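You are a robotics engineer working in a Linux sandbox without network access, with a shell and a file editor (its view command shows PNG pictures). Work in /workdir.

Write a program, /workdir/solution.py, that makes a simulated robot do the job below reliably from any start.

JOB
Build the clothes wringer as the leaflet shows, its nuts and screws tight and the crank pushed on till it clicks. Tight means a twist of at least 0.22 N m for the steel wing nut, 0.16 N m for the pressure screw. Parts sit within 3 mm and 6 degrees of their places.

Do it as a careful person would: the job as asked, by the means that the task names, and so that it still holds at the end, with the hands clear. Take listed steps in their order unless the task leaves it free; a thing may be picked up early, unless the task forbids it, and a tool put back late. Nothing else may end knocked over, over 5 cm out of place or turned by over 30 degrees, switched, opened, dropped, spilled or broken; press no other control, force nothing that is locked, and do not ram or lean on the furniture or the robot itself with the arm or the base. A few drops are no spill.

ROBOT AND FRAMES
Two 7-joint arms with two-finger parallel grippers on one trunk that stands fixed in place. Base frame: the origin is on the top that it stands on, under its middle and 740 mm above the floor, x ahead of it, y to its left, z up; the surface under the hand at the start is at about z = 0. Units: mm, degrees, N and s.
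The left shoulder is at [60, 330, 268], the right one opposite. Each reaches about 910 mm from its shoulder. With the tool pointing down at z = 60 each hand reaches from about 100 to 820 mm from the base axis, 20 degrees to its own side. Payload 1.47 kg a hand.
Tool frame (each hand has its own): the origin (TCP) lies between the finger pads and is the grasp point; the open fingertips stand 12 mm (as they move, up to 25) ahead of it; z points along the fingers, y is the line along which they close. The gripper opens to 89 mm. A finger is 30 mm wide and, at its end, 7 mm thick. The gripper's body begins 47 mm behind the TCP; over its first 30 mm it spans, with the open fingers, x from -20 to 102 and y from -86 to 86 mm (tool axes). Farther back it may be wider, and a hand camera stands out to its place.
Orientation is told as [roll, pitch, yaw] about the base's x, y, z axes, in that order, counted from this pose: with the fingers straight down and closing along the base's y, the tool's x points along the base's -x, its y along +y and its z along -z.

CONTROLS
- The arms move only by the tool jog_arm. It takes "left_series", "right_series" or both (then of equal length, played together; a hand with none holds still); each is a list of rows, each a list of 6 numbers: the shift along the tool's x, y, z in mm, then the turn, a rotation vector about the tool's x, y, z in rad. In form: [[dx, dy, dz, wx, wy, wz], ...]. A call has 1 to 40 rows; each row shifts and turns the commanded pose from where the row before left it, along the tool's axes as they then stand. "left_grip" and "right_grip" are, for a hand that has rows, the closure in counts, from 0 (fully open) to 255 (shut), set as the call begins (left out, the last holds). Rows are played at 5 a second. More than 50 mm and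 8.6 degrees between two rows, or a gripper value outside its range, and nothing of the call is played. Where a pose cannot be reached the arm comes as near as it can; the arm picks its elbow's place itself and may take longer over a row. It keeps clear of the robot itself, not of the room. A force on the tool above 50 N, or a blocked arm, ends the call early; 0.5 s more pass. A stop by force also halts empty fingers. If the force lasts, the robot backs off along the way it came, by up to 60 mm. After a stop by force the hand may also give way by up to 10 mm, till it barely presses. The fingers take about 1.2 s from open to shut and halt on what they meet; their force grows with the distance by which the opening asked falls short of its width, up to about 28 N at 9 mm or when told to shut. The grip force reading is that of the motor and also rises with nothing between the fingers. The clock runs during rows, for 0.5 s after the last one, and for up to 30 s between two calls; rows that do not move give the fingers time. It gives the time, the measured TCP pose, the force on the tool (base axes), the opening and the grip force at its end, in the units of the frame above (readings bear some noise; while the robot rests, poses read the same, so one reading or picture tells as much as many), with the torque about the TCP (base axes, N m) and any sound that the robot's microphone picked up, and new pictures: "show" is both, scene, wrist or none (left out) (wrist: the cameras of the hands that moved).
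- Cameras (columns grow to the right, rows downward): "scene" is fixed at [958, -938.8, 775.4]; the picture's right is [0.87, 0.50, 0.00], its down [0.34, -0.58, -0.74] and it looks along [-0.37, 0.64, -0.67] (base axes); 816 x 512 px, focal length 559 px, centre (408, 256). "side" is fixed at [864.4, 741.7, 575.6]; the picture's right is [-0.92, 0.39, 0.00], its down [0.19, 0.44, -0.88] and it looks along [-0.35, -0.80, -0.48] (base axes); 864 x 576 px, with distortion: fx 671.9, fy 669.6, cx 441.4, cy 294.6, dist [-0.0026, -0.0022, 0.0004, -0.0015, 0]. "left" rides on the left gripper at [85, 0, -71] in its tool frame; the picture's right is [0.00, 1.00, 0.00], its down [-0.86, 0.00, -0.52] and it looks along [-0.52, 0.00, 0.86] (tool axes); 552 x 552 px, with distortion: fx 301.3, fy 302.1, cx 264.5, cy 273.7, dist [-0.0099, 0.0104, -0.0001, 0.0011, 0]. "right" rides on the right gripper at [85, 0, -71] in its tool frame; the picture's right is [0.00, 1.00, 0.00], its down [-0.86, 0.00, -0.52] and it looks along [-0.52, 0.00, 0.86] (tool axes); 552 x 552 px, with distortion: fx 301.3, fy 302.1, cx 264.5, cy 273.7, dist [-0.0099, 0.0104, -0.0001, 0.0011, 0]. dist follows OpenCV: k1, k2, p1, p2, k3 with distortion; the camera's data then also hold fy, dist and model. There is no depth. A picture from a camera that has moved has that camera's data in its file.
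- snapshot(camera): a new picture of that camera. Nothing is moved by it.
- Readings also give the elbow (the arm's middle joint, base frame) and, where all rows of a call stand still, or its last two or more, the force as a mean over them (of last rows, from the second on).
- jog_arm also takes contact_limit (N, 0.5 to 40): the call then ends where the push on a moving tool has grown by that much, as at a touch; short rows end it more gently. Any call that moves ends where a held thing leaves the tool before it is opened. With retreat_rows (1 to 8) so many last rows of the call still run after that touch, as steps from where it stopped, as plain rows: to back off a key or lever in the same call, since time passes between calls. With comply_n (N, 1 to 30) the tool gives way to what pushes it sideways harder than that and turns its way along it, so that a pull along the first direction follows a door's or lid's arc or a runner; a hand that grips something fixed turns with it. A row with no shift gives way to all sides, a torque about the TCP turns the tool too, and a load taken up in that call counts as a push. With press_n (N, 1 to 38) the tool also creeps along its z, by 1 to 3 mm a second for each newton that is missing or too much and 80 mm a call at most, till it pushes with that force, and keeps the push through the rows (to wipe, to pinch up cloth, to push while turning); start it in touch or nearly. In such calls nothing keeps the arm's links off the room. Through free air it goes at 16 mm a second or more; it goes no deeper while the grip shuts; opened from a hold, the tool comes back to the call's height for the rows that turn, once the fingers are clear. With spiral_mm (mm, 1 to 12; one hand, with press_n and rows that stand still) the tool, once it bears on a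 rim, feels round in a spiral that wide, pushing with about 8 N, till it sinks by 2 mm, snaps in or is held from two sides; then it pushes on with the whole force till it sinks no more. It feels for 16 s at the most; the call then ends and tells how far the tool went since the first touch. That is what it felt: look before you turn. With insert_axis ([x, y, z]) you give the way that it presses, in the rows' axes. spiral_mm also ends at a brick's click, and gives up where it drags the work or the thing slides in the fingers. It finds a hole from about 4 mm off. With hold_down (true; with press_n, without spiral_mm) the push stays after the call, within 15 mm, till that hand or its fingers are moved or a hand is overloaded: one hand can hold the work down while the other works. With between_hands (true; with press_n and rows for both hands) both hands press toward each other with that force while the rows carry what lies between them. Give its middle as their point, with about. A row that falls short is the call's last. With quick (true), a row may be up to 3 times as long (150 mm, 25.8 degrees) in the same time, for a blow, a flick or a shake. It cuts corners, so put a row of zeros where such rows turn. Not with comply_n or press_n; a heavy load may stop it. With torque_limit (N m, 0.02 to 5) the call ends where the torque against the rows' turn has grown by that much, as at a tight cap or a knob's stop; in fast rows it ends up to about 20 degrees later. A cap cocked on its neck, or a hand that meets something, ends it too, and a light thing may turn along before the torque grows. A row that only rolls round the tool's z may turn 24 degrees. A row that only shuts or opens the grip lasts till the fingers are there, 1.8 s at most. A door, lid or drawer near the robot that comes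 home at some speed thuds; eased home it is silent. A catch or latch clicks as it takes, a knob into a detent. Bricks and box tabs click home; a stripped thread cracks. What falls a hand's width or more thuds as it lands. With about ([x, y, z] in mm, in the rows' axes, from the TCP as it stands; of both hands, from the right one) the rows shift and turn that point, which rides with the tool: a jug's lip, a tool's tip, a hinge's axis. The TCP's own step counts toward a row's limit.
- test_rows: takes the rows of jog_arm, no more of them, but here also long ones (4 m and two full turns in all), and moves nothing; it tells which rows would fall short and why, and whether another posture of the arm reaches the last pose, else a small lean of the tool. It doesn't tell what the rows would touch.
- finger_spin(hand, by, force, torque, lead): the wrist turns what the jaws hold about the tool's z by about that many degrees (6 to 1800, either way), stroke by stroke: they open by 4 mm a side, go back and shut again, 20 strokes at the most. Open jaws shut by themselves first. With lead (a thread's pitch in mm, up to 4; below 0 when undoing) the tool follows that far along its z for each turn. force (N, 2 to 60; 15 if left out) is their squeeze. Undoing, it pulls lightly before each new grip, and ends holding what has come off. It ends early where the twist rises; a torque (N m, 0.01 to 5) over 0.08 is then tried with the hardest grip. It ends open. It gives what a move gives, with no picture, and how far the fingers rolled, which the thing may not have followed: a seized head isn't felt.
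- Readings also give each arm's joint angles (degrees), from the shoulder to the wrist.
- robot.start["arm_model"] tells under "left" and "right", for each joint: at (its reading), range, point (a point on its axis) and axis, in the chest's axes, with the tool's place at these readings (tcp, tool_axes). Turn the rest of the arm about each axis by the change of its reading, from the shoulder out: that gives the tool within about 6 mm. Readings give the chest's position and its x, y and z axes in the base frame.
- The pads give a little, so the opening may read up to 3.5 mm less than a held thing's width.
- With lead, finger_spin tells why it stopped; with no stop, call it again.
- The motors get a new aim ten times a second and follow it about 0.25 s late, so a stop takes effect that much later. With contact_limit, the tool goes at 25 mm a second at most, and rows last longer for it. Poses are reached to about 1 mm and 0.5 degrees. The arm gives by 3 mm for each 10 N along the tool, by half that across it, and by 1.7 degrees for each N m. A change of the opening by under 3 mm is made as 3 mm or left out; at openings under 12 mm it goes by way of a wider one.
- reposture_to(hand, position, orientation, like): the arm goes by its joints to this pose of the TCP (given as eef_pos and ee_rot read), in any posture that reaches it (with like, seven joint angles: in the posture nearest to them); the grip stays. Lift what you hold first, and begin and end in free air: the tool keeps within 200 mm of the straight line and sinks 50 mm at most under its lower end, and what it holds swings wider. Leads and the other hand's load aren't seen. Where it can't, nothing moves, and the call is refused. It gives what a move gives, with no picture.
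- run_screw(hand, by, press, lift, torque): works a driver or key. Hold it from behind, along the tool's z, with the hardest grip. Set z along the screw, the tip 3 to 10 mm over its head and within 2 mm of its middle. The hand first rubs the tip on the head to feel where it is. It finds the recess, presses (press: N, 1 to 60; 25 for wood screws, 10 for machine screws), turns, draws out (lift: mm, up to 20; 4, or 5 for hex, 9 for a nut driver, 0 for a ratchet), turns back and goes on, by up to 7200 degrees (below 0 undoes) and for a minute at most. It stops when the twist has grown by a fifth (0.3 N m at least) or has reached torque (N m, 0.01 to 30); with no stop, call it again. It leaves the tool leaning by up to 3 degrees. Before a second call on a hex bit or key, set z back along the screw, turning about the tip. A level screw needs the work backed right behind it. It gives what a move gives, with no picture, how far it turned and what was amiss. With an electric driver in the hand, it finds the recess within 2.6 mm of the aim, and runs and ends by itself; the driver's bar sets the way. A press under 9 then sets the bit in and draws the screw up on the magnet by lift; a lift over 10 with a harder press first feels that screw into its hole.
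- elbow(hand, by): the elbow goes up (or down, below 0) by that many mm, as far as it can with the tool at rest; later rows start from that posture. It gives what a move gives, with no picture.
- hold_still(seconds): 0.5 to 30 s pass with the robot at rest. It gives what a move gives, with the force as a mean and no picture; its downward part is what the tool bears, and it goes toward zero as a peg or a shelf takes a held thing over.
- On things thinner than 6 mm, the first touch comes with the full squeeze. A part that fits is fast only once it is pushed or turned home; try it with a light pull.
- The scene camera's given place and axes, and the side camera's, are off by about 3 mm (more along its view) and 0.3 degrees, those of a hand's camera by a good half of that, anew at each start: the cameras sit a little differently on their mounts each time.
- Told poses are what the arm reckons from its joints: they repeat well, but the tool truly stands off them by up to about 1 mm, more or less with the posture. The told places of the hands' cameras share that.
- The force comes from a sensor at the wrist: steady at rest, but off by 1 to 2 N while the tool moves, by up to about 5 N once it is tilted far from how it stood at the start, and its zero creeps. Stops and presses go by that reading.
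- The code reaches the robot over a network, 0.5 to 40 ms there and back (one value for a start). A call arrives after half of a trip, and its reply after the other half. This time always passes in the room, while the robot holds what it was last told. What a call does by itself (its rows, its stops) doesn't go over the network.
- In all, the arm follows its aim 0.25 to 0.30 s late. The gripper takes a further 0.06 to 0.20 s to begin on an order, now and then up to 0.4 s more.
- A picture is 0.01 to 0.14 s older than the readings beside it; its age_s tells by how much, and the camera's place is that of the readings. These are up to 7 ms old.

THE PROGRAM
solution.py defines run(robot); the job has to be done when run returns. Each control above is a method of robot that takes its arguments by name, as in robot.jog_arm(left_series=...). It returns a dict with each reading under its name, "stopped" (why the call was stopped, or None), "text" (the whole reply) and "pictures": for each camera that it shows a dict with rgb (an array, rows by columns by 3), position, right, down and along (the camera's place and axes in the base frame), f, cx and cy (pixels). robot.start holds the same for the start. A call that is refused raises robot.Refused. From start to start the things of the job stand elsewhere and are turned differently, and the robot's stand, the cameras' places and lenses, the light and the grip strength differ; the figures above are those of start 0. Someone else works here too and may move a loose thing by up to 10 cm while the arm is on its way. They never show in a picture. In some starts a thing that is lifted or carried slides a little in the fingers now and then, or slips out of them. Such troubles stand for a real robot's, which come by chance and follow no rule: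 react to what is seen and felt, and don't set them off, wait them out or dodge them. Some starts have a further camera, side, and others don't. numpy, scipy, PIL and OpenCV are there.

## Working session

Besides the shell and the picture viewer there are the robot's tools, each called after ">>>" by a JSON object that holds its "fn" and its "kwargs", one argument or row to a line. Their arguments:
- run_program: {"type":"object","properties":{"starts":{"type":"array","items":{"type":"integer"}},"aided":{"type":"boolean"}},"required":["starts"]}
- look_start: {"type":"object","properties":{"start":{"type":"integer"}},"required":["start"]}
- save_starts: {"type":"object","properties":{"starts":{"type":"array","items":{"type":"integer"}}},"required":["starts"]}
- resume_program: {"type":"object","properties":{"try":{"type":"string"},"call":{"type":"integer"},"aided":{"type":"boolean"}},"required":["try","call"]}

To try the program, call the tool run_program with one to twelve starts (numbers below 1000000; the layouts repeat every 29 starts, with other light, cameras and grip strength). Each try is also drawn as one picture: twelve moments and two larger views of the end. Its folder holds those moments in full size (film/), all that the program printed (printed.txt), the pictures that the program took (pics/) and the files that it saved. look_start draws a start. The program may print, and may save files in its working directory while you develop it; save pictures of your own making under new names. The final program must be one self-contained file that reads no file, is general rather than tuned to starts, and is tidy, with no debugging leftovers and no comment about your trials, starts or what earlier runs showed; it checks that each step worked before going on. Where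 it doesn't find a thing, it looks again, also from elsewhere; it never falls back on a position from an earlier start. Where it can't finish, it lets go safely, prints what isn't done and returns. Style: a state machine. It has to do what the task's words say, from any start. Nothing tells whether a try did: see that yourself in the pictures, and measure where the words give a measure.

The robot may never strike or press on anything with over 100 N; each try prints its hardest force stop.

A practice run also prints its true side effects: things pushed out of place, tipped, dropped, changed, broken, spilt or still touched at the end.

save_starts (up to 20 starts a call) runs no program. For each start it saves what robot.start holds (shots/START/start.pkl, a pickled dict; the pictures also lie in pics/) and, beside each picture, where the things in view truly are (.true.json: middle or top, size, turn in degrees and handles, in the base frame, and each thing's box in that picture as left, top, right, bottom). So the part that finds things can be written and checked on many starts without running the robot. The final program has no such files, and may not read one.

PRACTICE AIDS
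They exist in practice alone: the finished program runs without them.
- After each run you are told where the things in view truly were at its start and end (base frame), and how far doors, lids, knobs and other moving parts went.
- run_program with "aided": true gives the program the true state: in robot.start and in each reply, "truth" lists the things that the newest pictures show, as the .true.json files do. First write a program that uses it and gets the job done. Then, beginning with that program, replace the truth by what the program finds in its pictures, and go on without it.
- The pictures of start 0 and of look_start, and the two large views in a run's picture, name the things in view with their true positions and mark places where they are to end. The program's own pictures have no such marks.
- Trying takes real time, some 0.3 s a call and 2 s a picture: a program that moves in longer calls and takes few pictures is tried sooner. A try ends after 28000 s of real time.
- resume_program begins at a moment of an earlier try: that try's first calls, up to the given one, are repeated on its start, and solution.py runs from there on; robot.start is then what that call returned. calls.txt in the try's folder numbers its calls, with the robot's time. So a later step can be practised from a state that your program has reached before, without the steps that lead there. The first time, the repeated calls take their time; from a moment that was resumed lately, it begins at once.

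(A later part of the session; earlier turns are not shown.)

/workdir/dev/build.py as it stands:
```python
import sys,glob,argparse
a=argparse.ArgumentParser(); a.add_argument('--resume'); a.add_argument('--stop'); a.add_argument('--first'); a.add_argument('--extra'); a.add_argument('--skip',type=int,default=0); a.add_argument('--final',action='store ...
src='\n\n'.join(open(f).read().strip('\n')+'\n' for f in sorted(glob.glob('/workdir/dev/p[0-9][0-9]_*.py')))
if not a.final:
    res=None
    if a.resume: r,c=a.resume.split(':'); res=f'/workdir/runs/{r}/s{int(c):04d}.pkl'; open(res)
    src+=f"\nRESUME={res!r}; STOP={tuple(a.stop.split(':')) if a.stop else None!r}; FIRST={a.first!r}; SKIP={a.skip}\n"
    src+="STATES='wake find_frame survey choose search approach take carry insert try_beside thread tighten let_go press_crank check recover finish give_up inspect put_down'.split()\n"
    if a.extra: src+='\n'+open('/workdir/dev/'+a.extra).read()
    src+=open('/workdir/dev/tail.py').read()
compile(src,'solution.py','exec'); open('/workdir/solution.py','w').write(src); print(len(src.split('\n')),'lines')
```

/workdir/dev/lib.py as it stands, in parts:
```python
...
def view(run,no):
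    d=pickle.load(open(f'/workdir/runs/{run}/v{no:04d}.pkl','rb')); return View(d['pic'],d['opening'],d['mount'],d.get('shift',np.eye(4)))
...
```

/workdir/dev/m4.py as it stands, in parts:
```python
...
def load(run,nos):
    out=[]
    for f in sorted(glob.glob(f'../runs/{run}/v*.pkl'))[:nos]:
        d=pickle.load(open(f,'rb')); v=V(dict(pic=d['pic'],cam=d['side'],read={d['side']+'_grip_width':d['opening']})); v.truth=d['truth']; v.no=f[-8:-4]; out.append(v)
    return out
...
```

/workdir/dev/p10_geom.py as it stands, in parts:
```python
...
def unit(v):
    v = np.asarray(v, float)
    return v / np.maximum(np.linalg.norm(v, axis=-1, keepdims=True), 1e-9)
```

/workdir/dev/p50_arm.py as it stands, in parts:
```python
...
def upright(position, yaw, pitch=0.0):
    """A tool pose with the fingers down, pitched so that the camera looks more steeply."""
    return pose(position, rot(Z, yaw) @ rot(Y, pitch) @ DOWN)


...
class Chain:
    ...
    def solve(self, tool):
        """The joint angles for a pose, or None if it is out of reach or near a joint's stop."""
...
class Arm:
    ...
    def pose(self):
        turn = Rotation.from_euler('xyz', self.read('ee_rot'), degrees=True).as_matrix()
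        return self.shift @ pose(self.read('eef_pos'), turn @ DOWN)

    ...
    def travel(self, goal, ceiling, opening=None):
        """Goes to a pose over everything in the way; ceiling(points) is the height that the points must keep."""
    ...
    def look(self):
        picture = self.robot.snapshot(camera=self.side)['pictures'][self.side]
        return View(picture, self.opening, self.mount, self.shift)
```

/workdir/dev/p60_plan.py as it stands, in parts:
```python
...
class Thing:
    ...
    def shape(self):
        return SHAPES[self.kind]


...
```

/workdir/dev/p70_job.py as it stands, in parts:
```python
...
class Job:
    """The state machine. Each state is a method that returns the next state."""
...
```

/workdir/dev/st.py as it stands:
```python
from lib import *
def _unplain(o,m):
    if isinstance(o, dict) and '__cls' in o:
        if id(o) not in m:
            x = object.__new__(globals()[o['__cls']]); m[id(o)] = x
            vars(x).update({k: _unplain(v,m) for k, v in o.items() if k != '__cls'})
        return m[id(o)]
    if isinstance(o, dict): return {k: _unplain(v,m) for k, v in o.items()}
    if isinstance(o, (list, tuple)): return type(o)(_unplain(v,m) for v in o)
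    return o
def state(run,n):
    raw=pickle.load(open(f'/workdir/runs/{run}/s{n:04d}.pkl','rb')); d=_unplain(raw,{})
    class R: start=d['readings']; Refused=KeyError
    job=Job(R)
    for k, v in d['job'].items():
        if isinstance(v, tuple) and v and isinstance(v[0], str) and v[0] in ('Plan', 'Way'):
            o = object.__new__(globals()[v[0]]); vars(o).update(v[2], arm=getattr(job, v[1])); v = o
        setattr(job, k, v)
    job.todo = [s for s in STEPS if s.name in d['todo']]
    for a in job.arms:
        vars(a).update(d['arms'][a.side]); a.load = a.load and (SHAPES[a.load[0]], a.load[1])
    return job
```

```bash
cd /workdir; python -c "
import cv2,numpy as np
a=cv2.imread('shots/26/pics/000_scene.png'); b=cv2.imread('shots/26/pics/000_side.png')
b=cv2.resize(b,None,fx=816/864,fy=816/864)
h=max(a.shape[0],b.shape[0]); im=np.zeros((h,1632,3),np.uint8); im[:a.shape[0],:816]=a; im[:b.shape[0],816:]=b[:,:816]
cv2.imwrite('pics/m.png',im)"; grep -h "heard" runs/012_*/log.txt | cut -c1-100 | sed 's/#[0-9]*//' | sort | uniq -c; grep -h "approach: crank " runs/012_start{5,6}/log.txt | cut -c1-200; grep -n "leant" runs/01[2-4]_start*/log.txt | cut -c1-200; grep -A8 -i "side effect" runs/012_start26/printed.txt | head
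```

```text
      2     jog_arm  ['heard: snap']
[99 t=188 r=691] approach: crank roller ('right', array([ 0.  ,  0.  , 14.85]), 0.0, 54.0, 0.0, True, 0)
[121 t=228 r=836] approach: crank ('right', array([ 0.  , 19.59, 22.24]), 1.1, 24.0, 0.0, False, 0)
[143 t=260 r=957] approach: crank ('right', array([ 0.  , 19.59, 22.24]), 1.1, 24.0, 0.0, True, 74)
[112 t=198 r=723] approach: crank roller ('right', array([ 0.  ,  0.  , 14.85]), 0.0, 54.0, 0.0, True, 0)
[134 t=237 r=860] approach: crank ('right', array([ 0.  , 18.72, 22.1 ]), 1.1, 24.0, 0.0, True, 74)
runs/012_start26/log.txt:8:   #16 jog_arm  ['the left upper arm leant on something, up to 11 N']
runs/013_start26/log.txt:29:   #33 jog_arm  ['the left upper arm leant on something, up to 5 N']
```

View /workdir/pics/m.png

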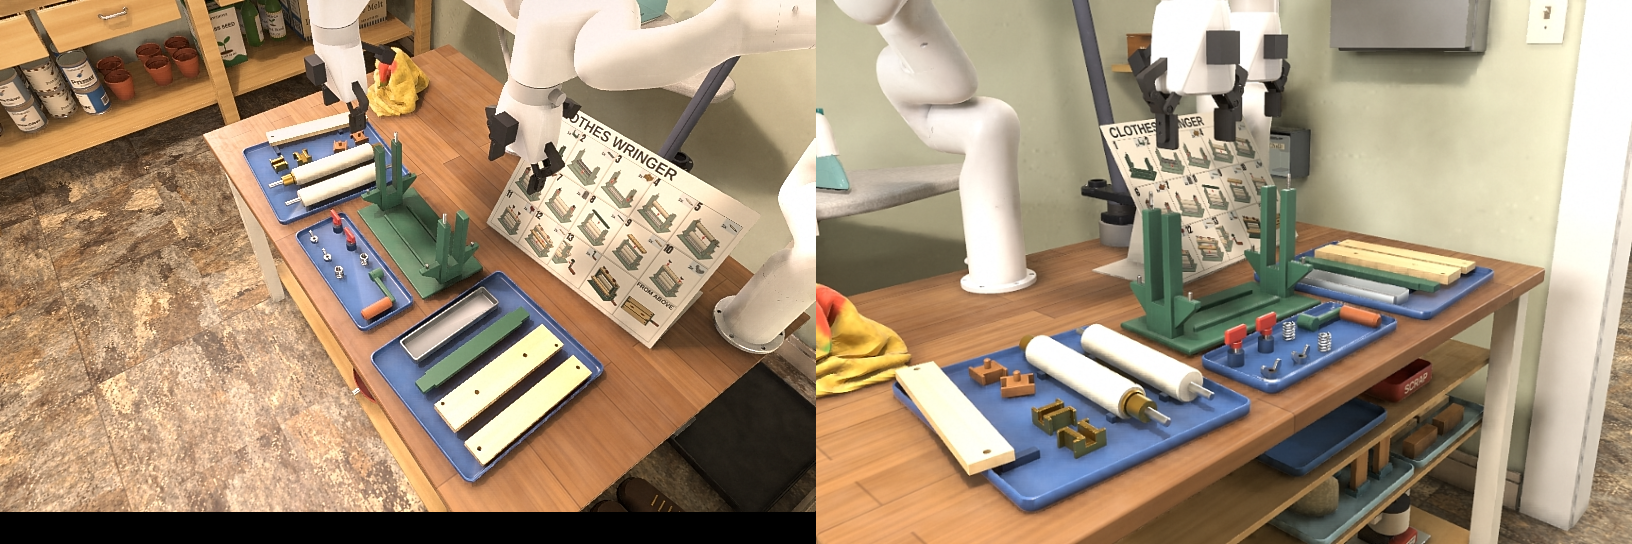

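```bash
cd /workdir; python -c "
import json
for c in ('scene','side'):
    d=json.load(open(f'shots/26/pics/000_{c}.json')); print(c,{k:d[k] for k in d if k in('position','along','right')})
for s in range(29):
    d=json.load(open(f'shots/{s}/pics/000_scene.json')); t=json.load(open(f'shots/{s}/pics/000_scene.true.json'))
    t=t if isinstance(t,list) else t.get('things',t)
    f=[x for x in t if 'frame' in x['name']]
    print(s,[round(v) for v in d['position']], f and [round(v) for v in f[0]['centre']], end=' | ')
"; sed -n 12,24p runs/012_start26/calls.txt | cut -c1-150; tail -12 runs/012_start26/printed.txt | cut -c1-300
```

```text
scene {'position': [904.3, 407.0, 893.5], 'right': [-0.8305, 0.557, 0.0], 'along': [-0.3438, -0.5126, -0.7867]}
side {'position': [1181.6, -968.5, 394.4], 'right': [0.7418, 0.6706, 0.0], 'along': [-0.6394, 0.7072, -0.3016]}
0 [958, -939, 775] [462, -173, 104] | 1 [1164, 493, 713] [446, -176, 104] | 2 [853, -1032, 670] [447, -210, 104] | 3 [1106, -829, 786] [453, -207, 104] | 4 [1212, 737, 894] [466, -228, 104] | 5 [1094, -830, 812] [450, -200, 104] | 6 [1130, 473, 728] [450, -214, 104] | 7 [952, 735, 1191] [455, -113, 104] | 8 [853, 653, 901] [441, -11, 104] | 9 [970, 398, 855] [444, -219, 104] | 10 [1025, -982, 700] [444, -209, 104] | 11 [1036, 171, 1007] [452, -205, 104] | 12 [862, 586, 732] [442, -217, 104] | 13 [738, -831, 935] [452, -219, 104] | 14 [1164, 415, 816] [467, -199, 104] | 15 [960, -794, 929] [458, -202, 104] | 16 [995, -698, 980] [467, -212, 104] | 17 [970, 497, 733] [445, -213, 104] | 18 [1245, -860, 1160] [462, -197, 104] | 19 [1046, -914, 743] [451, -224, 104] | 20 [1063, 238, 958] [441, -224, 104] | 21 [994, 494, 780] [446, -211, 104] | 22 [1283, -818, 1138] [454, -201, 104] | 23 [957, 601, 734] [441, -157, 104] | 24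 [962, -771, 890] [442, -161, 104] | 25 [1067, -976, 1159] [456, -201, 104] | 26 [904, 407, 894] [472, -199, 104] | 27 [962, 502, 773] [462, -220, 104] | 28 [1114, -864, 808] [448, -216, 104] | 12 29.1 s jog_arm
13 29.1 s snapshot
14 34.6 s jog_arm
15 34.6 s snapshot
16 39.9 s jog_arm
17 43.1 s jog_arm
18 43.1 s snapshot
19 46.9 s jog_arm
20 46.9 s snapshot
21 52.3 s jog_arm
22 52.3 s snapshot
23 57.8 s jog_arm
24 57.8 s snapshot
END ('finish', 'crank') calls 226 t 424.1 real 1641
```

```bash
cd /workdir/dev; cat > x3.py <<'E'
T_MAX = 75
def _ff(s):
    s.right.travel(upright((520, -260, 400), 140, -18), lambda points: 250.0, 89); s.right.look()
    s.left.travel(upright((620, 200, 400), 175, -18), lambda points: 250.0, 89); s.left.look()
    return None
Job.find_frame = _ff
E
python - <<'E'
from st import *
j=state('012_start26',26)
for a,p,y,pi in ((j.right,(520,-260,400),140,-18),(j.left,(620,200,400),175,-18),(j.left,(520,360,400),180,0),(j.left,(580,360,380),180,0),(j.left,(400,130,40),180,0),(j.left,(400,130,140),180,0),(j.left,(400,250,140),180,0),(j.left,(470,-100,300),180,0),(j.left,(450,250,40),180,0),(j.left,(450,250,250),180,0)):
    print(p,a.chain.solve(upright(p,y,pi)))
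E
python build.py --extra x3.py
```

```text
(520, -260, 400) [  1.74  11.66   0.    73.32  12.51 108.25  44.3 ]
(620, 200, 400) None
(520, 360, 400) [-3.72 -1.69  0.   90.59 -0.01 91.1  -3.73]
(580, 360, 380) [-3.3  10.07  0.   79.6  -0.01 90.33 -3.3 ]
(400, 130, 40) [ 30.46   7.2    0.   144.73  -0.01  28.07  30.46]
(400, 130, 140) [ 30.46  -7.06   0.   140.34  -0.01  46.72  30.46]
(400, 250, 140) [ 13.24 -15.89   0.   148.97  -0.01  46.91  13.24]
(470, -100, 300) [46.36 24.36  0.   72.89 -0.   82.74 46.35]
(450, 250, 40) [ 11.59   7.73   0.   143.97  -0.01  28.29  11.59]
(450, 250, 250) [ 11.59 -14.47   0.   128.37  -0.01  66.09  11.59]
1893 lines
```

```bash
cd /workdir/dev; sed -i 's/upright((620, 200, 400), 175, -18)/upright((640, 250, 380), 178, -8)/' x3.py; python - <<'E'
from st import *
j=state('012_start26',26)
print(j.left.chain.solve(upright((640,250,380),178,-8)))
E
python build.py --extra x3.py
```

```text
None
1893 lines
```

>>> {"fn": "run_program", "kwargs": {
  "starts": [26]
}}

```text
start 26: the program ran to its end; ended at 25 s after 19 calls; force stops 0; side effects: none; picture: runs/015_start26/film.png
truly, at the start (base frame, mm): wringer frame middle [472.0, -199.0, 104.0], turned 88.0 degrees; drip pan middle [542.0, 16.0, 14.0], turned -176.0 degrees; plain roller middle [535.0, -424.0, 24.0], turned 85.0 degrees; crank roller middle [529.0, -496.0, 24.0], turned 85.0 degrees; brass bearing middle [622.0, -576.0, 14.0], turned -2.0 degrees; saddle block middle [466.0, -550.0, 18.0], turned -31.0 degrees; coil spring middle [600.0, -208.0, 16.0], turned 90.0 degrees; feed board middle [480.0, -643.0, 22.0], turned 169.0 degrees; brass bearing middle [563.0, -568.0, 14.0], turned 85.0 degrees; saddle block middle [409.0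, -555.0, 18.0], turned 85.0 degrees; coil spring middle [660.0, -208.0, 16.0], turned 90.0 degrees; feed board middle [529.0, 226.0, 20.0], turned -176.0 degrees; pressure bar middle [538.0, 84.0, 20.0], turned -176.0 degrees; top beam middle [534.0, 153.0, 22.0], turned -176.0 degrees; steel wing nut middle [660.0, -320.0, 14.0], turned 90.0 degrees; pressure screw middle [602.0, -320.0, 29.0], turned 90.0 degrees
truly, at the end (base frame, mm): wringer frame middle [472.0, -199.0, 104.0], turned 88.0 degrees; drip pan middle [542.0, 16.0, 14.0], turned -176.0 degrees; plain roller middle [535.0, -424.0, 24.0], turned 85.0 degrees; crank roller middle [529.0, -496.0, 24.0], turned 85.0 degrees; brass bearing middle [622.0, -576.0, 14.0], turned -2.0 degrees; saddle block middle [466.0, -550.0, 18.0], turned -31.0 degrees; coil spring middle [600.0, -208.0, 16.0], turned 90.0 degrees; feed board middle [480.0, -643.0, 22.0], turned 169.0 degrees; brass bearing middle [563.0, -568.0, 14.0], turned 85.0 degrees; saddle block middle [409.0, -555.0, 18.0], turned 85.0 degrees; coil spring middle [660.0, -208.0, 16.0], turned 90.0 degrees; feed board middle [529.0, 226.0, 20.0], turned -176.0 degrees; pressure bar middle [538.0, 84.0, 20.0], turned -176.0 degrees; top beam middle [534.0, 153.0, 22.0], turned -176.0 degrees; steel wing nut middle [660.0, -320.0, 14.0], turned 90.0 degrees; pressure screw middle [602.0, -320.0, 29.0], turned 90.0 degrees
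END ('recover', 'drip pan') calls 19 t 24.6 real 82
```

```bash
cd /workdir/dev; cut -c1-220 ../runs/015_start26/log.txt | head -20; ls ../runs/015_start26/v*.pkl; python - <<'E'
from lib import *
fs=sorted(glob.glob('/workdir/runs/015_start26/v*.pkl'))
ims=[pickle.load(open(f,'rb'))['pic']['rgb'] for f in fs[:2]]
cv2.imwrite('/workdir/pics/m.png',cv2.resize(np.hstack(ims),None,fx=1.4,fy=1.4)[...,::-1])
E
```

```text
[0 t=0 r=0] wake: drip pan 
[4 t=11 r=32] find_frame: drip pan 
   #7 jog_arm  ['left hand out of reach, approached as far as the arm can: row 7 (row 7: the arm is stretched; short by 9.0 mm and 0.0 degrees)']
   #9 jog_arm  ['left hand out of reach, approached as far as the arm can: row 1 (row 1: the arm is stretched; short by 8.0 mm and 1.0 degrees)']
Setback: the left arm did not arrive: it fell short
[9 t=18 r=55] recover: drip pan 
[9 t=18 r=55] find_frame: drip pan 
   #12 jog_arm  ['left hand out of reach, approached as far as the arm can: row 1 (row 1: the arm is stretched; short by 8.0 mm and 1.0 degrees)']
   #14 jog_arm  ['left hand out of reach, approached as far as the arm can: row 1 (row 1: the arm is stretched; short by 7.0 mm and 1.0 degrees)']
Setback: the left arm did not arrive: it fell short
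[14 t=21 r=68] recover: drip pan 
[14 t=21 r=68] find_frame: drip pan 
   #17 jog_arm  ['left hand out of reach, approached as far as the arm can: row 1 (row 1: the arm is stretched; short by 7.0 mm and 1.0 degrees)']
   #19 jog_arm  ['left hand out of reach, approached as far as the arm can: row 1 (row 1: the arm is stretched; short by 8.0 mm and 1.0 degrees)']
Setback: the left arm did not arrive: it fell short
[19 t=25 r=82] recover: drip pan 
Not done: drip pan, right bearing, left bearing, plain roller, crank roller, right saddle, left saddle, right spring, left spring, pressure bar, top beam, right wing nut, left wing nut, right pressure screw, left pressur
END ('recover', 'drip pan') calls 19 t 24.6 real 82
../runs/015_start26/v0006.pkl
../runs/015_start26/v0011.pkl
../runs/015_start26/v0016.pkl
```

View /workdir/pics/m.png

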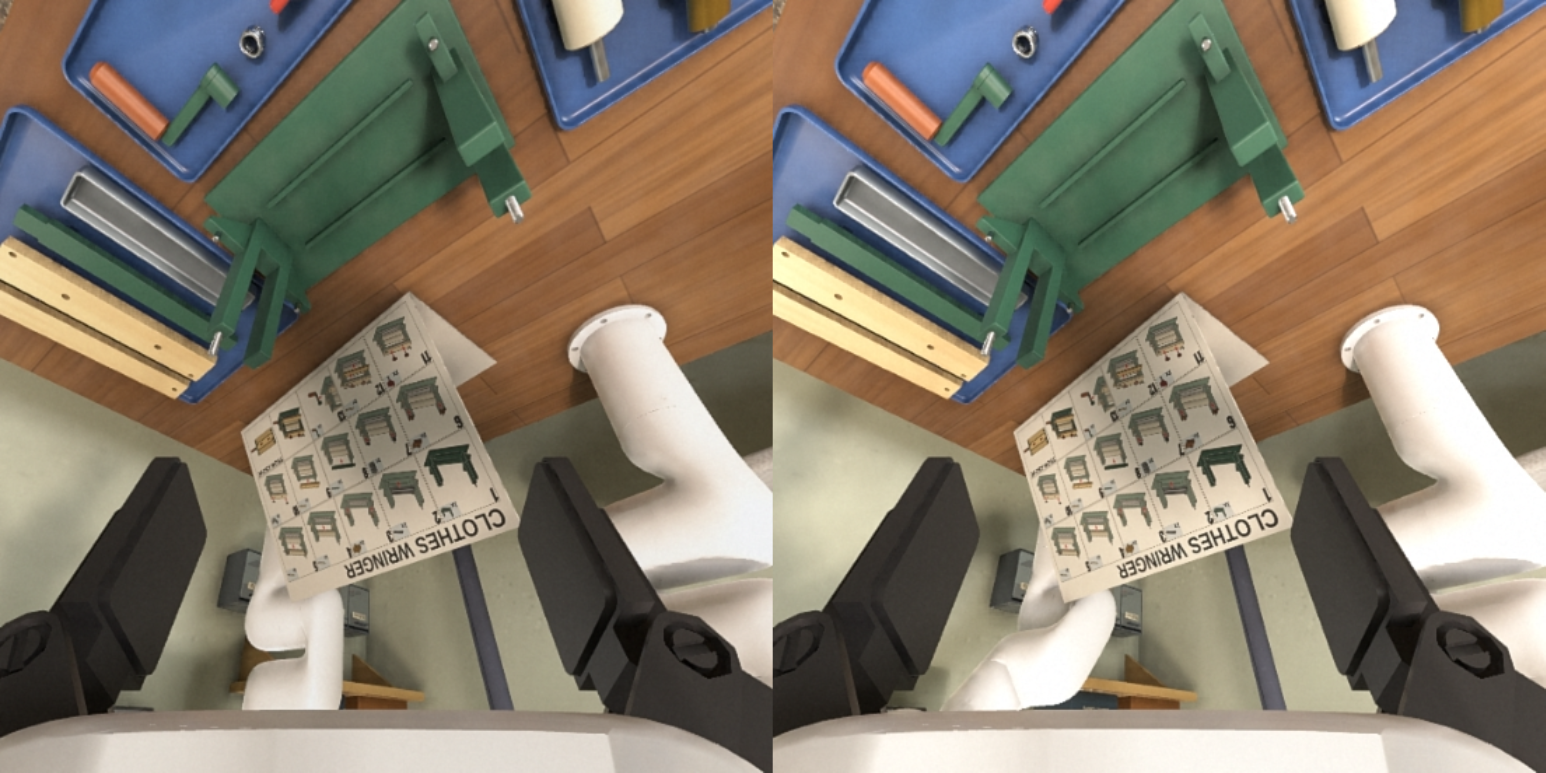

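```bash
cd /workdir/dev; python - <<'E'
from lib import *
import json
v=view('015_start26',11)
d=json.load(open('/workdir/shots/26/pics/000_side.json'))
def ray(px): 
    r=v.pose[:3,:3]@np.r_[(np.array(px)-v.centre)/v.focal,1]; return v.pose[:3,3],unit(r)
Rs=np.array([d['right'],d['down'],d['along']]).T
def ray2(px): return np.array(d['position']),unit(Rs@np.r_[(px[0]-d['cx'])/d['f'],(px[1]-d['cy'])/d['f'],1])
def tri(a,b):
    A=sum(np.eye(3)-np.outer(r,r) for _,r in(a,b)); B=sum((np.eye(3)-np.outer(r,r))@o for o,r in(a,b)); p=np.linalg.solve(A,B); return p,[np.linalg.norm(np.cross(p-o,r)) for o,r in (a,b)]
print(tri(ray((302,496)),ray2((317,72))))
v6=view('015_start26',6)
o,r=ray((302,496)); print([ (o+r*t).round() for t in (700,800,900,1000)])
o,r=ray((232/1.4,690/1.4)); print([ (o+r*t).round() for t in (900,1000,1100,1200)])
im=cv2.imread('/workdir/shots/26/pics/000_side.png')[0:220,270:580]
a=cv2.resize(im,None,fx=3,fy=3); b=cv2.resize(v6.rgb[370:520,130:340].astype(np.uint8)[::-1,::-1,::-1],(924,660))
cv2.imwrite('/workdir/pics/m.png',np.hstack([a,b]))
E
```

```text
(array([-575.16,  463.04,  329.72]), [np.float64(3.1054213129234713), np.float64(3.1054213129234487)])
[array([ 19.,  63., 388.]), array([-64., 118., 380.]), array([-147.,  174.,  372.]), array([-229.,  229.,  365.])]
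[array([ 77., 404., 369.]), array([ 20., 485., 361.]), array([-38., 566., 353.]), array([-96., 647., 345.])]
```

View /workdir/pics/m.png

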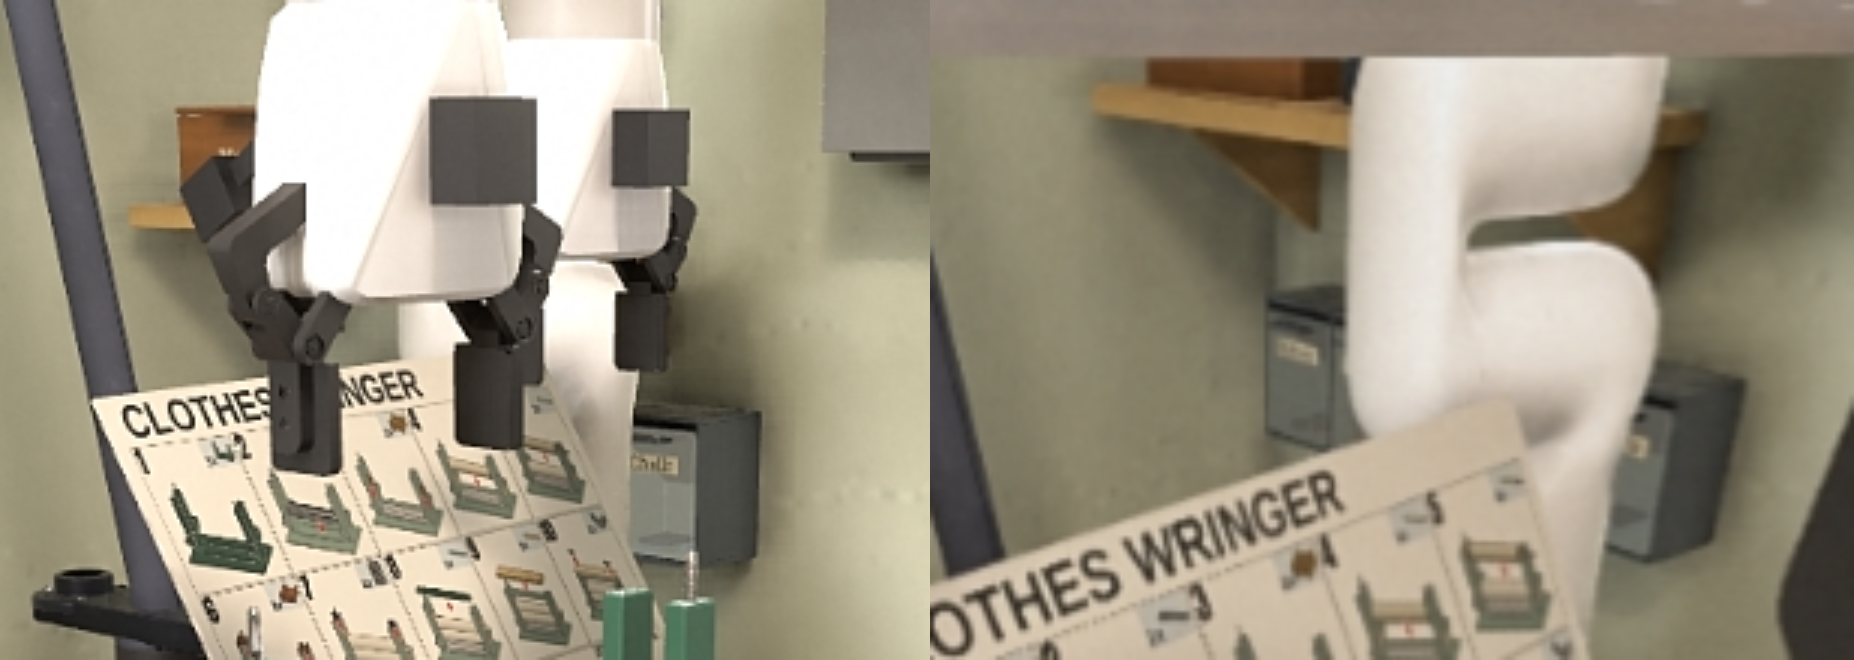

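```bash
cd /workdir/runs; grep -B4 -A14 "left the tool" 012_start0/log.txt | grep -vE 'CONTACT' | cut -c1-210 | head -30; echo; for r in 012_start*; do grep -E -A4 "\] check:" $r/log.txt | grep -E "fit" | sed "s/^/${r:9:3} /" ; done | awk '{k=$4; if($4=="plain"||$4=="crank")k=$4$5; printf "%s:%s ", k,$NF} END{print ""}' | fold -w 200
```

```text
    fit v53 bearing d [ 0.09  1.18  0.36 -0.25 -0.12  0.08] like 0.43
    TRUTH bearing in frame [-348.5  -79.5   14.2] yaw 90.0 tilt 0 minus mine [-1.2 -0.3 -0. ] frame err [-0.5 -0.4] 93.8
[53 t=119 r=419] take: right bearing 
[56 t=124 r=437] carry: right bearing (33.2, array([-0.3 ,  0.4 , -1.2 , -0.05, -0.06,  0.  ]))
   #57 jog_arm stopped in row 4 (right hand): the held thing left the tool; the commanded pose is now the measured one []
Setback: the right arm did not arrive: stopped in row 4 (right hand): the held thing left the tool; the commanded pose is now the measured one
[57 t=126 r=443] recover: right bearing 
[59 t=129 r=451] search: right bearing 
[61 t=131 r=458] choose: right bearing 
[61 t=131 r=461] approach: right bearing ('right', array([  0.  , -15.  ,  25.45]), np.float64(0.6), 47.0, 51.0, True, 0)
    fit v63 bearing d [ 0.88  1.06  0.28 -0.45 -0.61  0.2 ] like 0.44
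    fit v65 bearing d [ 0.83  0.78  0.96 -0.22 -0.09  0.28] like 0.42
    TRUTH bearing in frame [-348.1  -89.5   14.2] yaw 90.0 tilt 0 minus mine [-1.1 -0.4 -0.2] frame err [-0.5 -0.4] 93.8
[65 t=137 r=483] take: right bearing 
[68 t=142 r=502] carry: right bearing (32.8, array([-0.5 , -0.1 , -1.4 ,  0.02, -0.1 , -0.01]))
    fit v70 bearing d [-0.15 -0.24  0.51 -1.26 -0.13 -0.06] like 0.32
    fit v70 bearing d [-0.09 -1.1   1.17 -2.01 -0.33 -0.14] like 0.31
    fit v70 frame d [-0.36 -0.07  0.12 -0.05  0.02 -0.07] like 0.62
    fit v72 bearing d [-0.04 -0.36  0.25 -0.46 -0.03 -0.11] like 0.42
    fit v72 bearing d [-0.08 -0.11  0.04 -0.43 -0.16 -0.28] like 0.44

pan:0.58 bearing:0.48 bearing:-1.00 bearing:0.54 bearing:0.50 plainroller:0.66 crankroller:0.67 saddle:0.21 saddle:0.73 saddle:-1.00 saddle:0.67 spring:0.91 spring:-1.00 spring:0.56 bar:0.62 pan:0.56 
bearing:0.37 bearing:-1.00 bearing:0.54 plainroller:0.77 crankroller:0.70 saddle:0.27 saddle:-1.00 saddle:0.67 spring:0.77 spring:-1.00 spring:0.55 spring:0.48 bar:0.85 beam:0.95 beam:0.89 nut:0.60 nu
t:0.61 beam:0.88 screw:0.60 board:0.77 board:0.65 beam:0.83 bearing:0.35 bearing:-1.00 bearing:0.45 plainroller:0.65 crankroller:0.70 bearing:0.23 bearing:0.52 bearing:-1.00 bearing:0.53 plainroller:0
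.71 crankroller:0.63 bearing:0.50 bearing:-1.00 bearing:0.48 plainroller:0.70 crankroller:0.69 bearing:-1.00 bearing:0.49 bearing:-1.00 bearing:0.46 plainroller:0.64 crankroller:0.62 saddle:-1.00 sadd
le:0.68 saddle:0.43 spring:0.88 bearing:0.37 bearing:-1.00 bearing:0.55 plainroller:0.65 crankroller:0.72 
```

```bash
cd /workdir/runs; grep -hE "^\[.*(check|approach|carry):" 012_start1/log.txt 012_start7/log.txt 012_start0/log.txt| cut -c1-150 | head -60; grep -h TRUTH 012_start{0,1,7}/log.txt | cut -c1-150 | head -40
```

```text
[26 t=63 r=220] approach: drip pan ('right', array([-22.  ,   0.  ,  25.58]), np.float64(1.0), 64.0, 0.0, True, 0)
[33 t=78 r=273] carry: drip pan (50.1, array([ 0.2 ,  0.  , -1.2 ,  0.  ,  0.05, -0.02]))
[47 t=108 r=392] check: drip pan 
[48 t=108 r=396] approach: right bearing ('right', array([  0.  , -15.  ,  25.45]), np.float64(0.6), 47.0, 51.0, True, 0)
[57 t=124 r=449] carry: right bearing (32.7, array([ 0.2 ,  0.  , -1.3 ,  0.01,  0.01, -0.02]))
[68 t=144 r=527] check: right bearing 
[69 t=144 r=530] approach: left bearing ('right', array([ 0.  , 15.  , 25.45]), np.float64(0.0), 47.0, 51.0, True, 0)
[76 t=155 r=569] carry: left bearing (33.3, array([ 0.3 ,  0.2 , -1.4 , -0.03,  0.05, -0.02]))
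[87 t=176 r=649] check: left bearing 
[90 t=180 r=664] approach: plain roller ('right', array([-22.  ,   0.  ,  14.85]), np.float64(0.0), 54.0, 0.0, True, 0)
[97 t=191 r=701] carry: plain roller (39.9, array([ 0.3 ,  0.2 , -5.1 , -0.03,  0.14, -0.01]))
[115 t=225 r=824] check: plain roller 
[116 t=225 r=825] approach: crank roller ('right', array([ 0.  ,  0.  , 14.85]), 0.0, 54.0, 0.0, True, 0)
[123 t=236 r=862] carry: crank roller (39.6, array([ 0.4 ,  0.  , -6.6 ,  0.  ,  0.05, -0.01]))
[137 t=265 r=965] check: crank roller 
[138 t=265 r=967] approach: right saddle ('right', array([ 0.  , 15.  , 16.45]), np.float64(0.0), 47.0, 12.0, True, 0)
[145 t=276 r=1005] carry: right saddle (33.3, array([ 0.4 ,  0.1 , -0.7 , -0.02,  0.05, -0.02]))
[156 t=294 r=1085] check: right saddle 
[157 t=294 r=1087] approach: left saddle ('right', array([ 0.  , 15.  , 16.45]), np.float64(0.0), 47.0, 3.0, True, 0)
[164 t=306 r=1128] carry: left saddle (32.7, array([ 0.5 ,  0.2 , -0.4 , -0.03,  0.07, -0.02]))
[176 t=326 r=1218] check: left saddle 
[179 t=330 r=1240] approach: right spring ('right', array([ 0.  ,  0.  , 42.46]), 0.0, 31.5, 32.0, True, 0)
[186 t=348 r=1296] carry: right spring (17.7, array([ 0.6 ,  0.4 , -0.5 , -0.06,  0.09, -0.02]))
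[197 t=364 r=1360] check: right spring 
[198 t=364 r=1365] approach: left spring ('right', array([ 0.  ,  0.  , 42.46]), 0.0, 31.5, 32.0, True, 0)
[205 t=377 r=1401] carry: left spring (17.7, array([ 1.1 ,  0.5 , -0.5 , -0.1 ,  0.15, -0.02]))
[216 t=393 r=1446] check: left spring 
[221 t=403 r=1470] approach: pressure bar ('right', array([-20.  ,   0.  ,  18.51]), np.float64(0.0), 46.0, 0.0, True, 0)
[228 t=414 r=1510] carry: pressure bar (32.1, array([ 0.5 ,  0.2 , -4.5 , -0.03,  0.15, -0.02]))
[242 t=436 r=1600] check: pressure bar 
[243 t=436 r=1601] approach: top beam ('left', array([-23.81,   0.  ,  19.29]), np.float64(0.8), 68.0, 0.0, True, 0)
[253 t=453 r=1654] carry: top beam (54.0, array([-0.2 ,  0.3 , -2.  , -0.05,  0.  , -0.02]))
[270 t=478 r=1760] check: top beam 
[26 t=63 r=224] approach: right bearing ('right', array([ 0.  , 15.  , 25.45]), np.float64(0.6), 47.0, 51.0, True, 0)
[33 t=80 r=279] carry: right bearing (33.1, array([-0.2 ,  0.1 , -0.9 , -0.03, -0.03,  0.  ]))
[46 t=102 r=366] check: right bearing 
[49 t=106 r=382] approach: left bearing ('right', array([ 0.  , 15.  , 25.45]), np.float64(0.0), 47.0, 51.0, True, 0)
[57 t=119 r=425] carry: left bearing (32.8, array([-0.4 , -0.2 , -0.8 ,  0.04, -0.04,  0.01]))
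[70 t=141 r=515] check: left bearing 
[73 t=145 r=531] approach: plain roller ('right', array([-22.  ,   0.  ,  14.85]), np.float64(0.0), 54.0, 0.0, True, 0)
[82 t=159 r=574] carry: plain roller (40.0, array([-0.1 ,  0.3 , -4.  , -0.04,  0.09,  0.  ]))
[100 t=193 r=703] check: plain roller 
[101 t=193 r=705] approach: crank roller ('right', array([ 0.  ,  0.  , 14.85]), 0.0, 54.0, 0.0, True, 0)
[108 t=205 r=745] carry: crank roller (39.6, array([-0.1 ,  0.1 , -5.3 , -0.01,  0.  ,  0.01]))
[122 t=233 r=848] check: crank roller 
[123 t=233 r=849] approach: right saddle ('right', array([ 0.  , 15.  , 16.45]), np.float64(0.0), 47.0, 12.0, True, 0)
[130 t=244 r=887] carry: right saddle (32.8, array([ 0.  ,  0.  ,  0.3 ,  0.  , -0.01,  0.  ]))
[143 t=265 r=975] check: right saddle 
[146 t=269 r=991] approach: left saddle ('right', array([ 0.  , 20.08, 19.13]), np.float64(1.0), 47.0, 0.0, True, 0)
[153 t=282 r=1040] carry: left saddle (32.8, array([-0.2 , -0.1 ,  0.4 ,  0.  , -0.01,  0.  ]))
[183 t=323 r=1230] check: left saddle 
[184 t=323 r=1239] approach: right spring ('right', array([ 0.  ,  0.  , 42.46]), 0.0, 31.5, 32.0, True, 0)
[191 t=339 r=1292] carry: right spring (17.6, array([ 0.  , -0.3 ,  0.4 ,  0.04,  0.  , -0.01]))
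[215 t=369 r=1392] check: right spring 
[216 t=369 r=1398] approach: left spring ('right', array([ 0.  ,  0.  , 42.46]), 0.0, 31.5, 32.0, True, 0)
[27 t=65 r=223] approach: drip pan ('right', array([-22.  ,   0.  ,  25.58]), np.float64(1.0), 64.0, 0.0, True, 0)
[34 t=80 r=278] carry: drip pan (50.0, array([-0.6 ,  0.3 , -1.3 , -0.04, -0.07,  0.  ]))
[48 t=110 r=388] check: drip pan 
[49 t=110 r=392] approach: right bearing ('right', array([  0.  , -15.  ,  25.45]), np.float64(0.6), 47.0, 51.0, True, 0)
[56 t=124 r=437] carry: right bearing (33.2, array([-0.3 ,  0.4 , -1.2 , -0.05, -0.06,  0.  ]))
    TRUTH pan in frame [212.3 -86.8  13.6] yaw -178.0 tilt 0 minus mine [ 1.2 -1.7  0.7] frame err [-0.5 -0.4] 93.8
    TRUTH pan in frame [ 0.6  0.5 21.7] yaw -87.0 tilt 0 minus mine [-0.5  0.6 -0.3] frame err [-0.5 -0.4] 93.8
    TRUTH bearing in frame [-348.5  -79.5   14.2] yaw 90.0 tilt 0 minus mine [-1.2 -0.3 -0. ] frame err [-0.5 -0.4] 93.8
    TRUTH bearing in frame [-348.1  -89.5   14.2] yaw 90.0 tilt 0 minus mine [-1.1 -0.4 -0.2] frame err [-0.5 -0.4] 93.8
    TRUTH bearing in frame [-119.5    1.5   65.8] yaw 94.0 tilt 0 minus mine [-1.4 -1.6 -0.2] frame err [-0.5 -0.4] 93.8
    TRUTH bearing in frame [-353.5 -154.3   14.3] yaw 90.0 tilt 0 minus mine [-1.3 -0.6  0.4] frame err [-0.5 -0.4] 93.8
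    TRUTH bearing in frame [116.9  -0.2  65.6] yaw 94.0 tilt 0 minus mine [ 0.3 -1.1 -0.4] frame err [-0.5 -0.4] 93.8
    TRUTH plain roller in frame [-207.1  -48.8   24. ] yaw 90.0 tilt 90 minus mine [-2.  -0.6 -1.1] frame err [-0.5 -0.4] 93.8
    TRUTH plain roller in frame [-1.3  0.7 69.7] yaw -177.0 tilt 90 minus mine [-0.6 -1.3 -0.3] frame err [-0.5 -0.4] 93.8
    TRUTH crank roller in frame [-278.9  -44.    24. ] yaw 90.0 tilt 90 minus mine [12.2 -0.5 -1. ] frame err [-0.5 -0.4] 93.8
    TRUTH crank roller in frame [ 14.8   0.7 109.7] yaw -177.0 tilt 90 minus mine [-1.7 14.7 -0.3] frame err [-0.5 -0.4] 93.8
    TRUTH saddle in frame [-341.7  -22.8   18.1] yaw -130.0 tilt 0 minus mine [-1.2 -0.1 -1.4] frame err [-0.5 -0.4] 93.8
    TRUTH saddle in frame [-118.5    0.6  135.8] yaw -86.0 tilt 3 minus mine [-0.5 -0.5 -0.5] frame err [-0.5 -0.4] 93.8
    TRUTH saddle in frame [-332.6   97.9   17.9] yaw 114.0 tilt 0 minus mine [-1.5 -0.6 -0.8] frame err [-0.5 -0.4] 93.8
    TRUTH saddle in frame [118.   -0.2 137.6] yaw -86.0 tilt 4 minus mine [ 0.2 -0.   1.3] frame err [-0.5 -0.4] 93.8
    TRUTH spring in frame [  -3.9 -142.6   15.9] yaw 88.0 tilt 0 minus mine [ 0.1  0.5 12.2] frame err [-0.5 -0.4] 93.8
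    TRUTH spring in frame [-119.4    1.7  149.8] yaw 94.0 tilt 0 minus mine [-1.5 -1.5 13.5] frame err [-0.5 -0.4] 93.8
    TRUTH spring in frame [  -9.9 -202.3   16. ] yaw 88.0 tilt 0 minus mine [ 0.4 -0.4 12.7] frame err [-0.5 -0.4] 93.8
    TRUTH spring in frame [120.1   1.7 151.6] yaw 80.0 tilt 6 minus mine [-1.8  2.  15.3] frame err [-0.5 -0.4] 93.8
    TRUTH bar in frame [281.3 -88.4  19.5] yaw -178.0 tilt 0 minus mine [ 0.8 -0.3  0.6] frame err [-0.5 -0.4] 93.8
    TRUTH bar in frame [ -0.2   0.8 168.7] yaw -86.0 tilt 1 minus mine [-0.7 -0.3  2.4] frame err [-0.5 -0.4] 93.8
    TRUTH beam in frame [350.3 -91.   21.5] yaw -178.0 tilt 0 minus mine [ 0.1 -1.3 -1.1] frame err [-0.5 -0.4] 93.8
    TRUTH pan in frame [222.5 -68.   13.6] yaw -180.0 tilt 0 minus mine [ 1.8 -1.6  0.4] frame err [ 0.1 -0.2] 87.1
    TRUTH pan in frame [ 0.8 -0.1 21.6] yaw -93.0 tilt 0 minus mine [ 0.1  0.7 -0.4] frame err [ 0.1 -0.2] 87.1
    TRUTH bearing in frame [-335.5 -142.2   13.5] yaw 90.0 tilt 0 minus mine [-0.7 -0.3 -0.4] frame err [ 0.1 -0.2] 87.1
    TRUTH bearing in frame [-118.4   -0.1   65.6] yaw 88.0 tilt 0 minus mine [ 0.1 -0.4 -0.4] frame err [ 0.1 -0.2] 87.1
    TRUTH bearing in frame [-331.7 -217.1   13.4] yaw 90.0 tilt 0 minus mine [-0.8 -0.5 -0.5] frame err [ 0.1 -0.2] 87.1
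    TRUTH bearing in frame [116.9  -0.3  65.7] yaw 87.0 tilt 0 minus mine [ 0.2 -1.1 -0.3] frame err [ 0.1 -0.2] 87.1
    TRUTH plain roller in frame [-196.7  -95.2   23.5] yaw 90.0 tilt 90 minus mine [-1.5  0.4 -1.4] frame err [ 0.1 -0.2] 87.1
    TRUTH plain roller in frame [-0.3 -0.2 69.6] yaw 177.0 tilt 90 minus mine [ 0.2 -0.3 -0.4] frame err [ 0.1 -0.2] 87.1
    TRUTH crank roller in frame [-268.6  -98.8   23.5] yaw 90.0 tilt 90 minus mine [12.9  0.5 -1.4] frame err [ 0.1 -0.2] 87.1
    TRUTH crank roller in frame [ 13.8  -0.5 109.6] yaw 177.0 tilt 90 minus mine [ 1.2 13.7 -0.4] frame err [ 0.1 -0.2] 87.1
    TRUTH saddle in frame [-330.4  -83.9   17.5] yaw -95.0 tilt 0 minus mine [-0.8  0.3 -1.8] frame err [ 0.1 -0.2] 87.1
    TRUTH saddle in frame [-118.4   -0.2  135.6] yaw -93.0 tilt 0 minus mine [ 0.1 -0.4 -0.7] frame err [ 0.1 -0.2] 87.1
    TRUTH saddle in frame [-344.4  -26.5   17.5] yaw 8.0 tilt 0 minus mine [-0.7 -0.1 -1.4] frame err [ 0.1 -0.2] 87.1
    TRUTH saddle in frame [117.9  -0.3 135.7] yaw 87.0 tilt 3 minus mine [ 0.2 -0.1 -0.6] frame err [ 0.1 -0.2] 87.1
    TRUTH spring in frame [  18.7 -156.4   15.5] yaw 93.0 tilt 0 minus mine [ 1.3  0.  13.3] frame err [ 0.1 -0.2] 87.1
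    TRUTH spring in frame [-119.5    0.8  149.6] yaw 95.0 tilt 1 minus mine [-0.9 -1.4 13.3] frame err [ 0.1 -0.2] 87.1
    TRUTH spring in frame [  23.7 -216.2   15.5] yaw 93.0 tilt 0 minus mine [ 1.1 -1.1 12.2] frame err [ 0.1 -0.2] 87.1
    TRUTH spring in frame [117.8   1.7 149.7] yaw 97.0 tilt 3 minus mine [-1.8 -0.1 13.4] frame err [ 0.1 -0.2] 87.1
```

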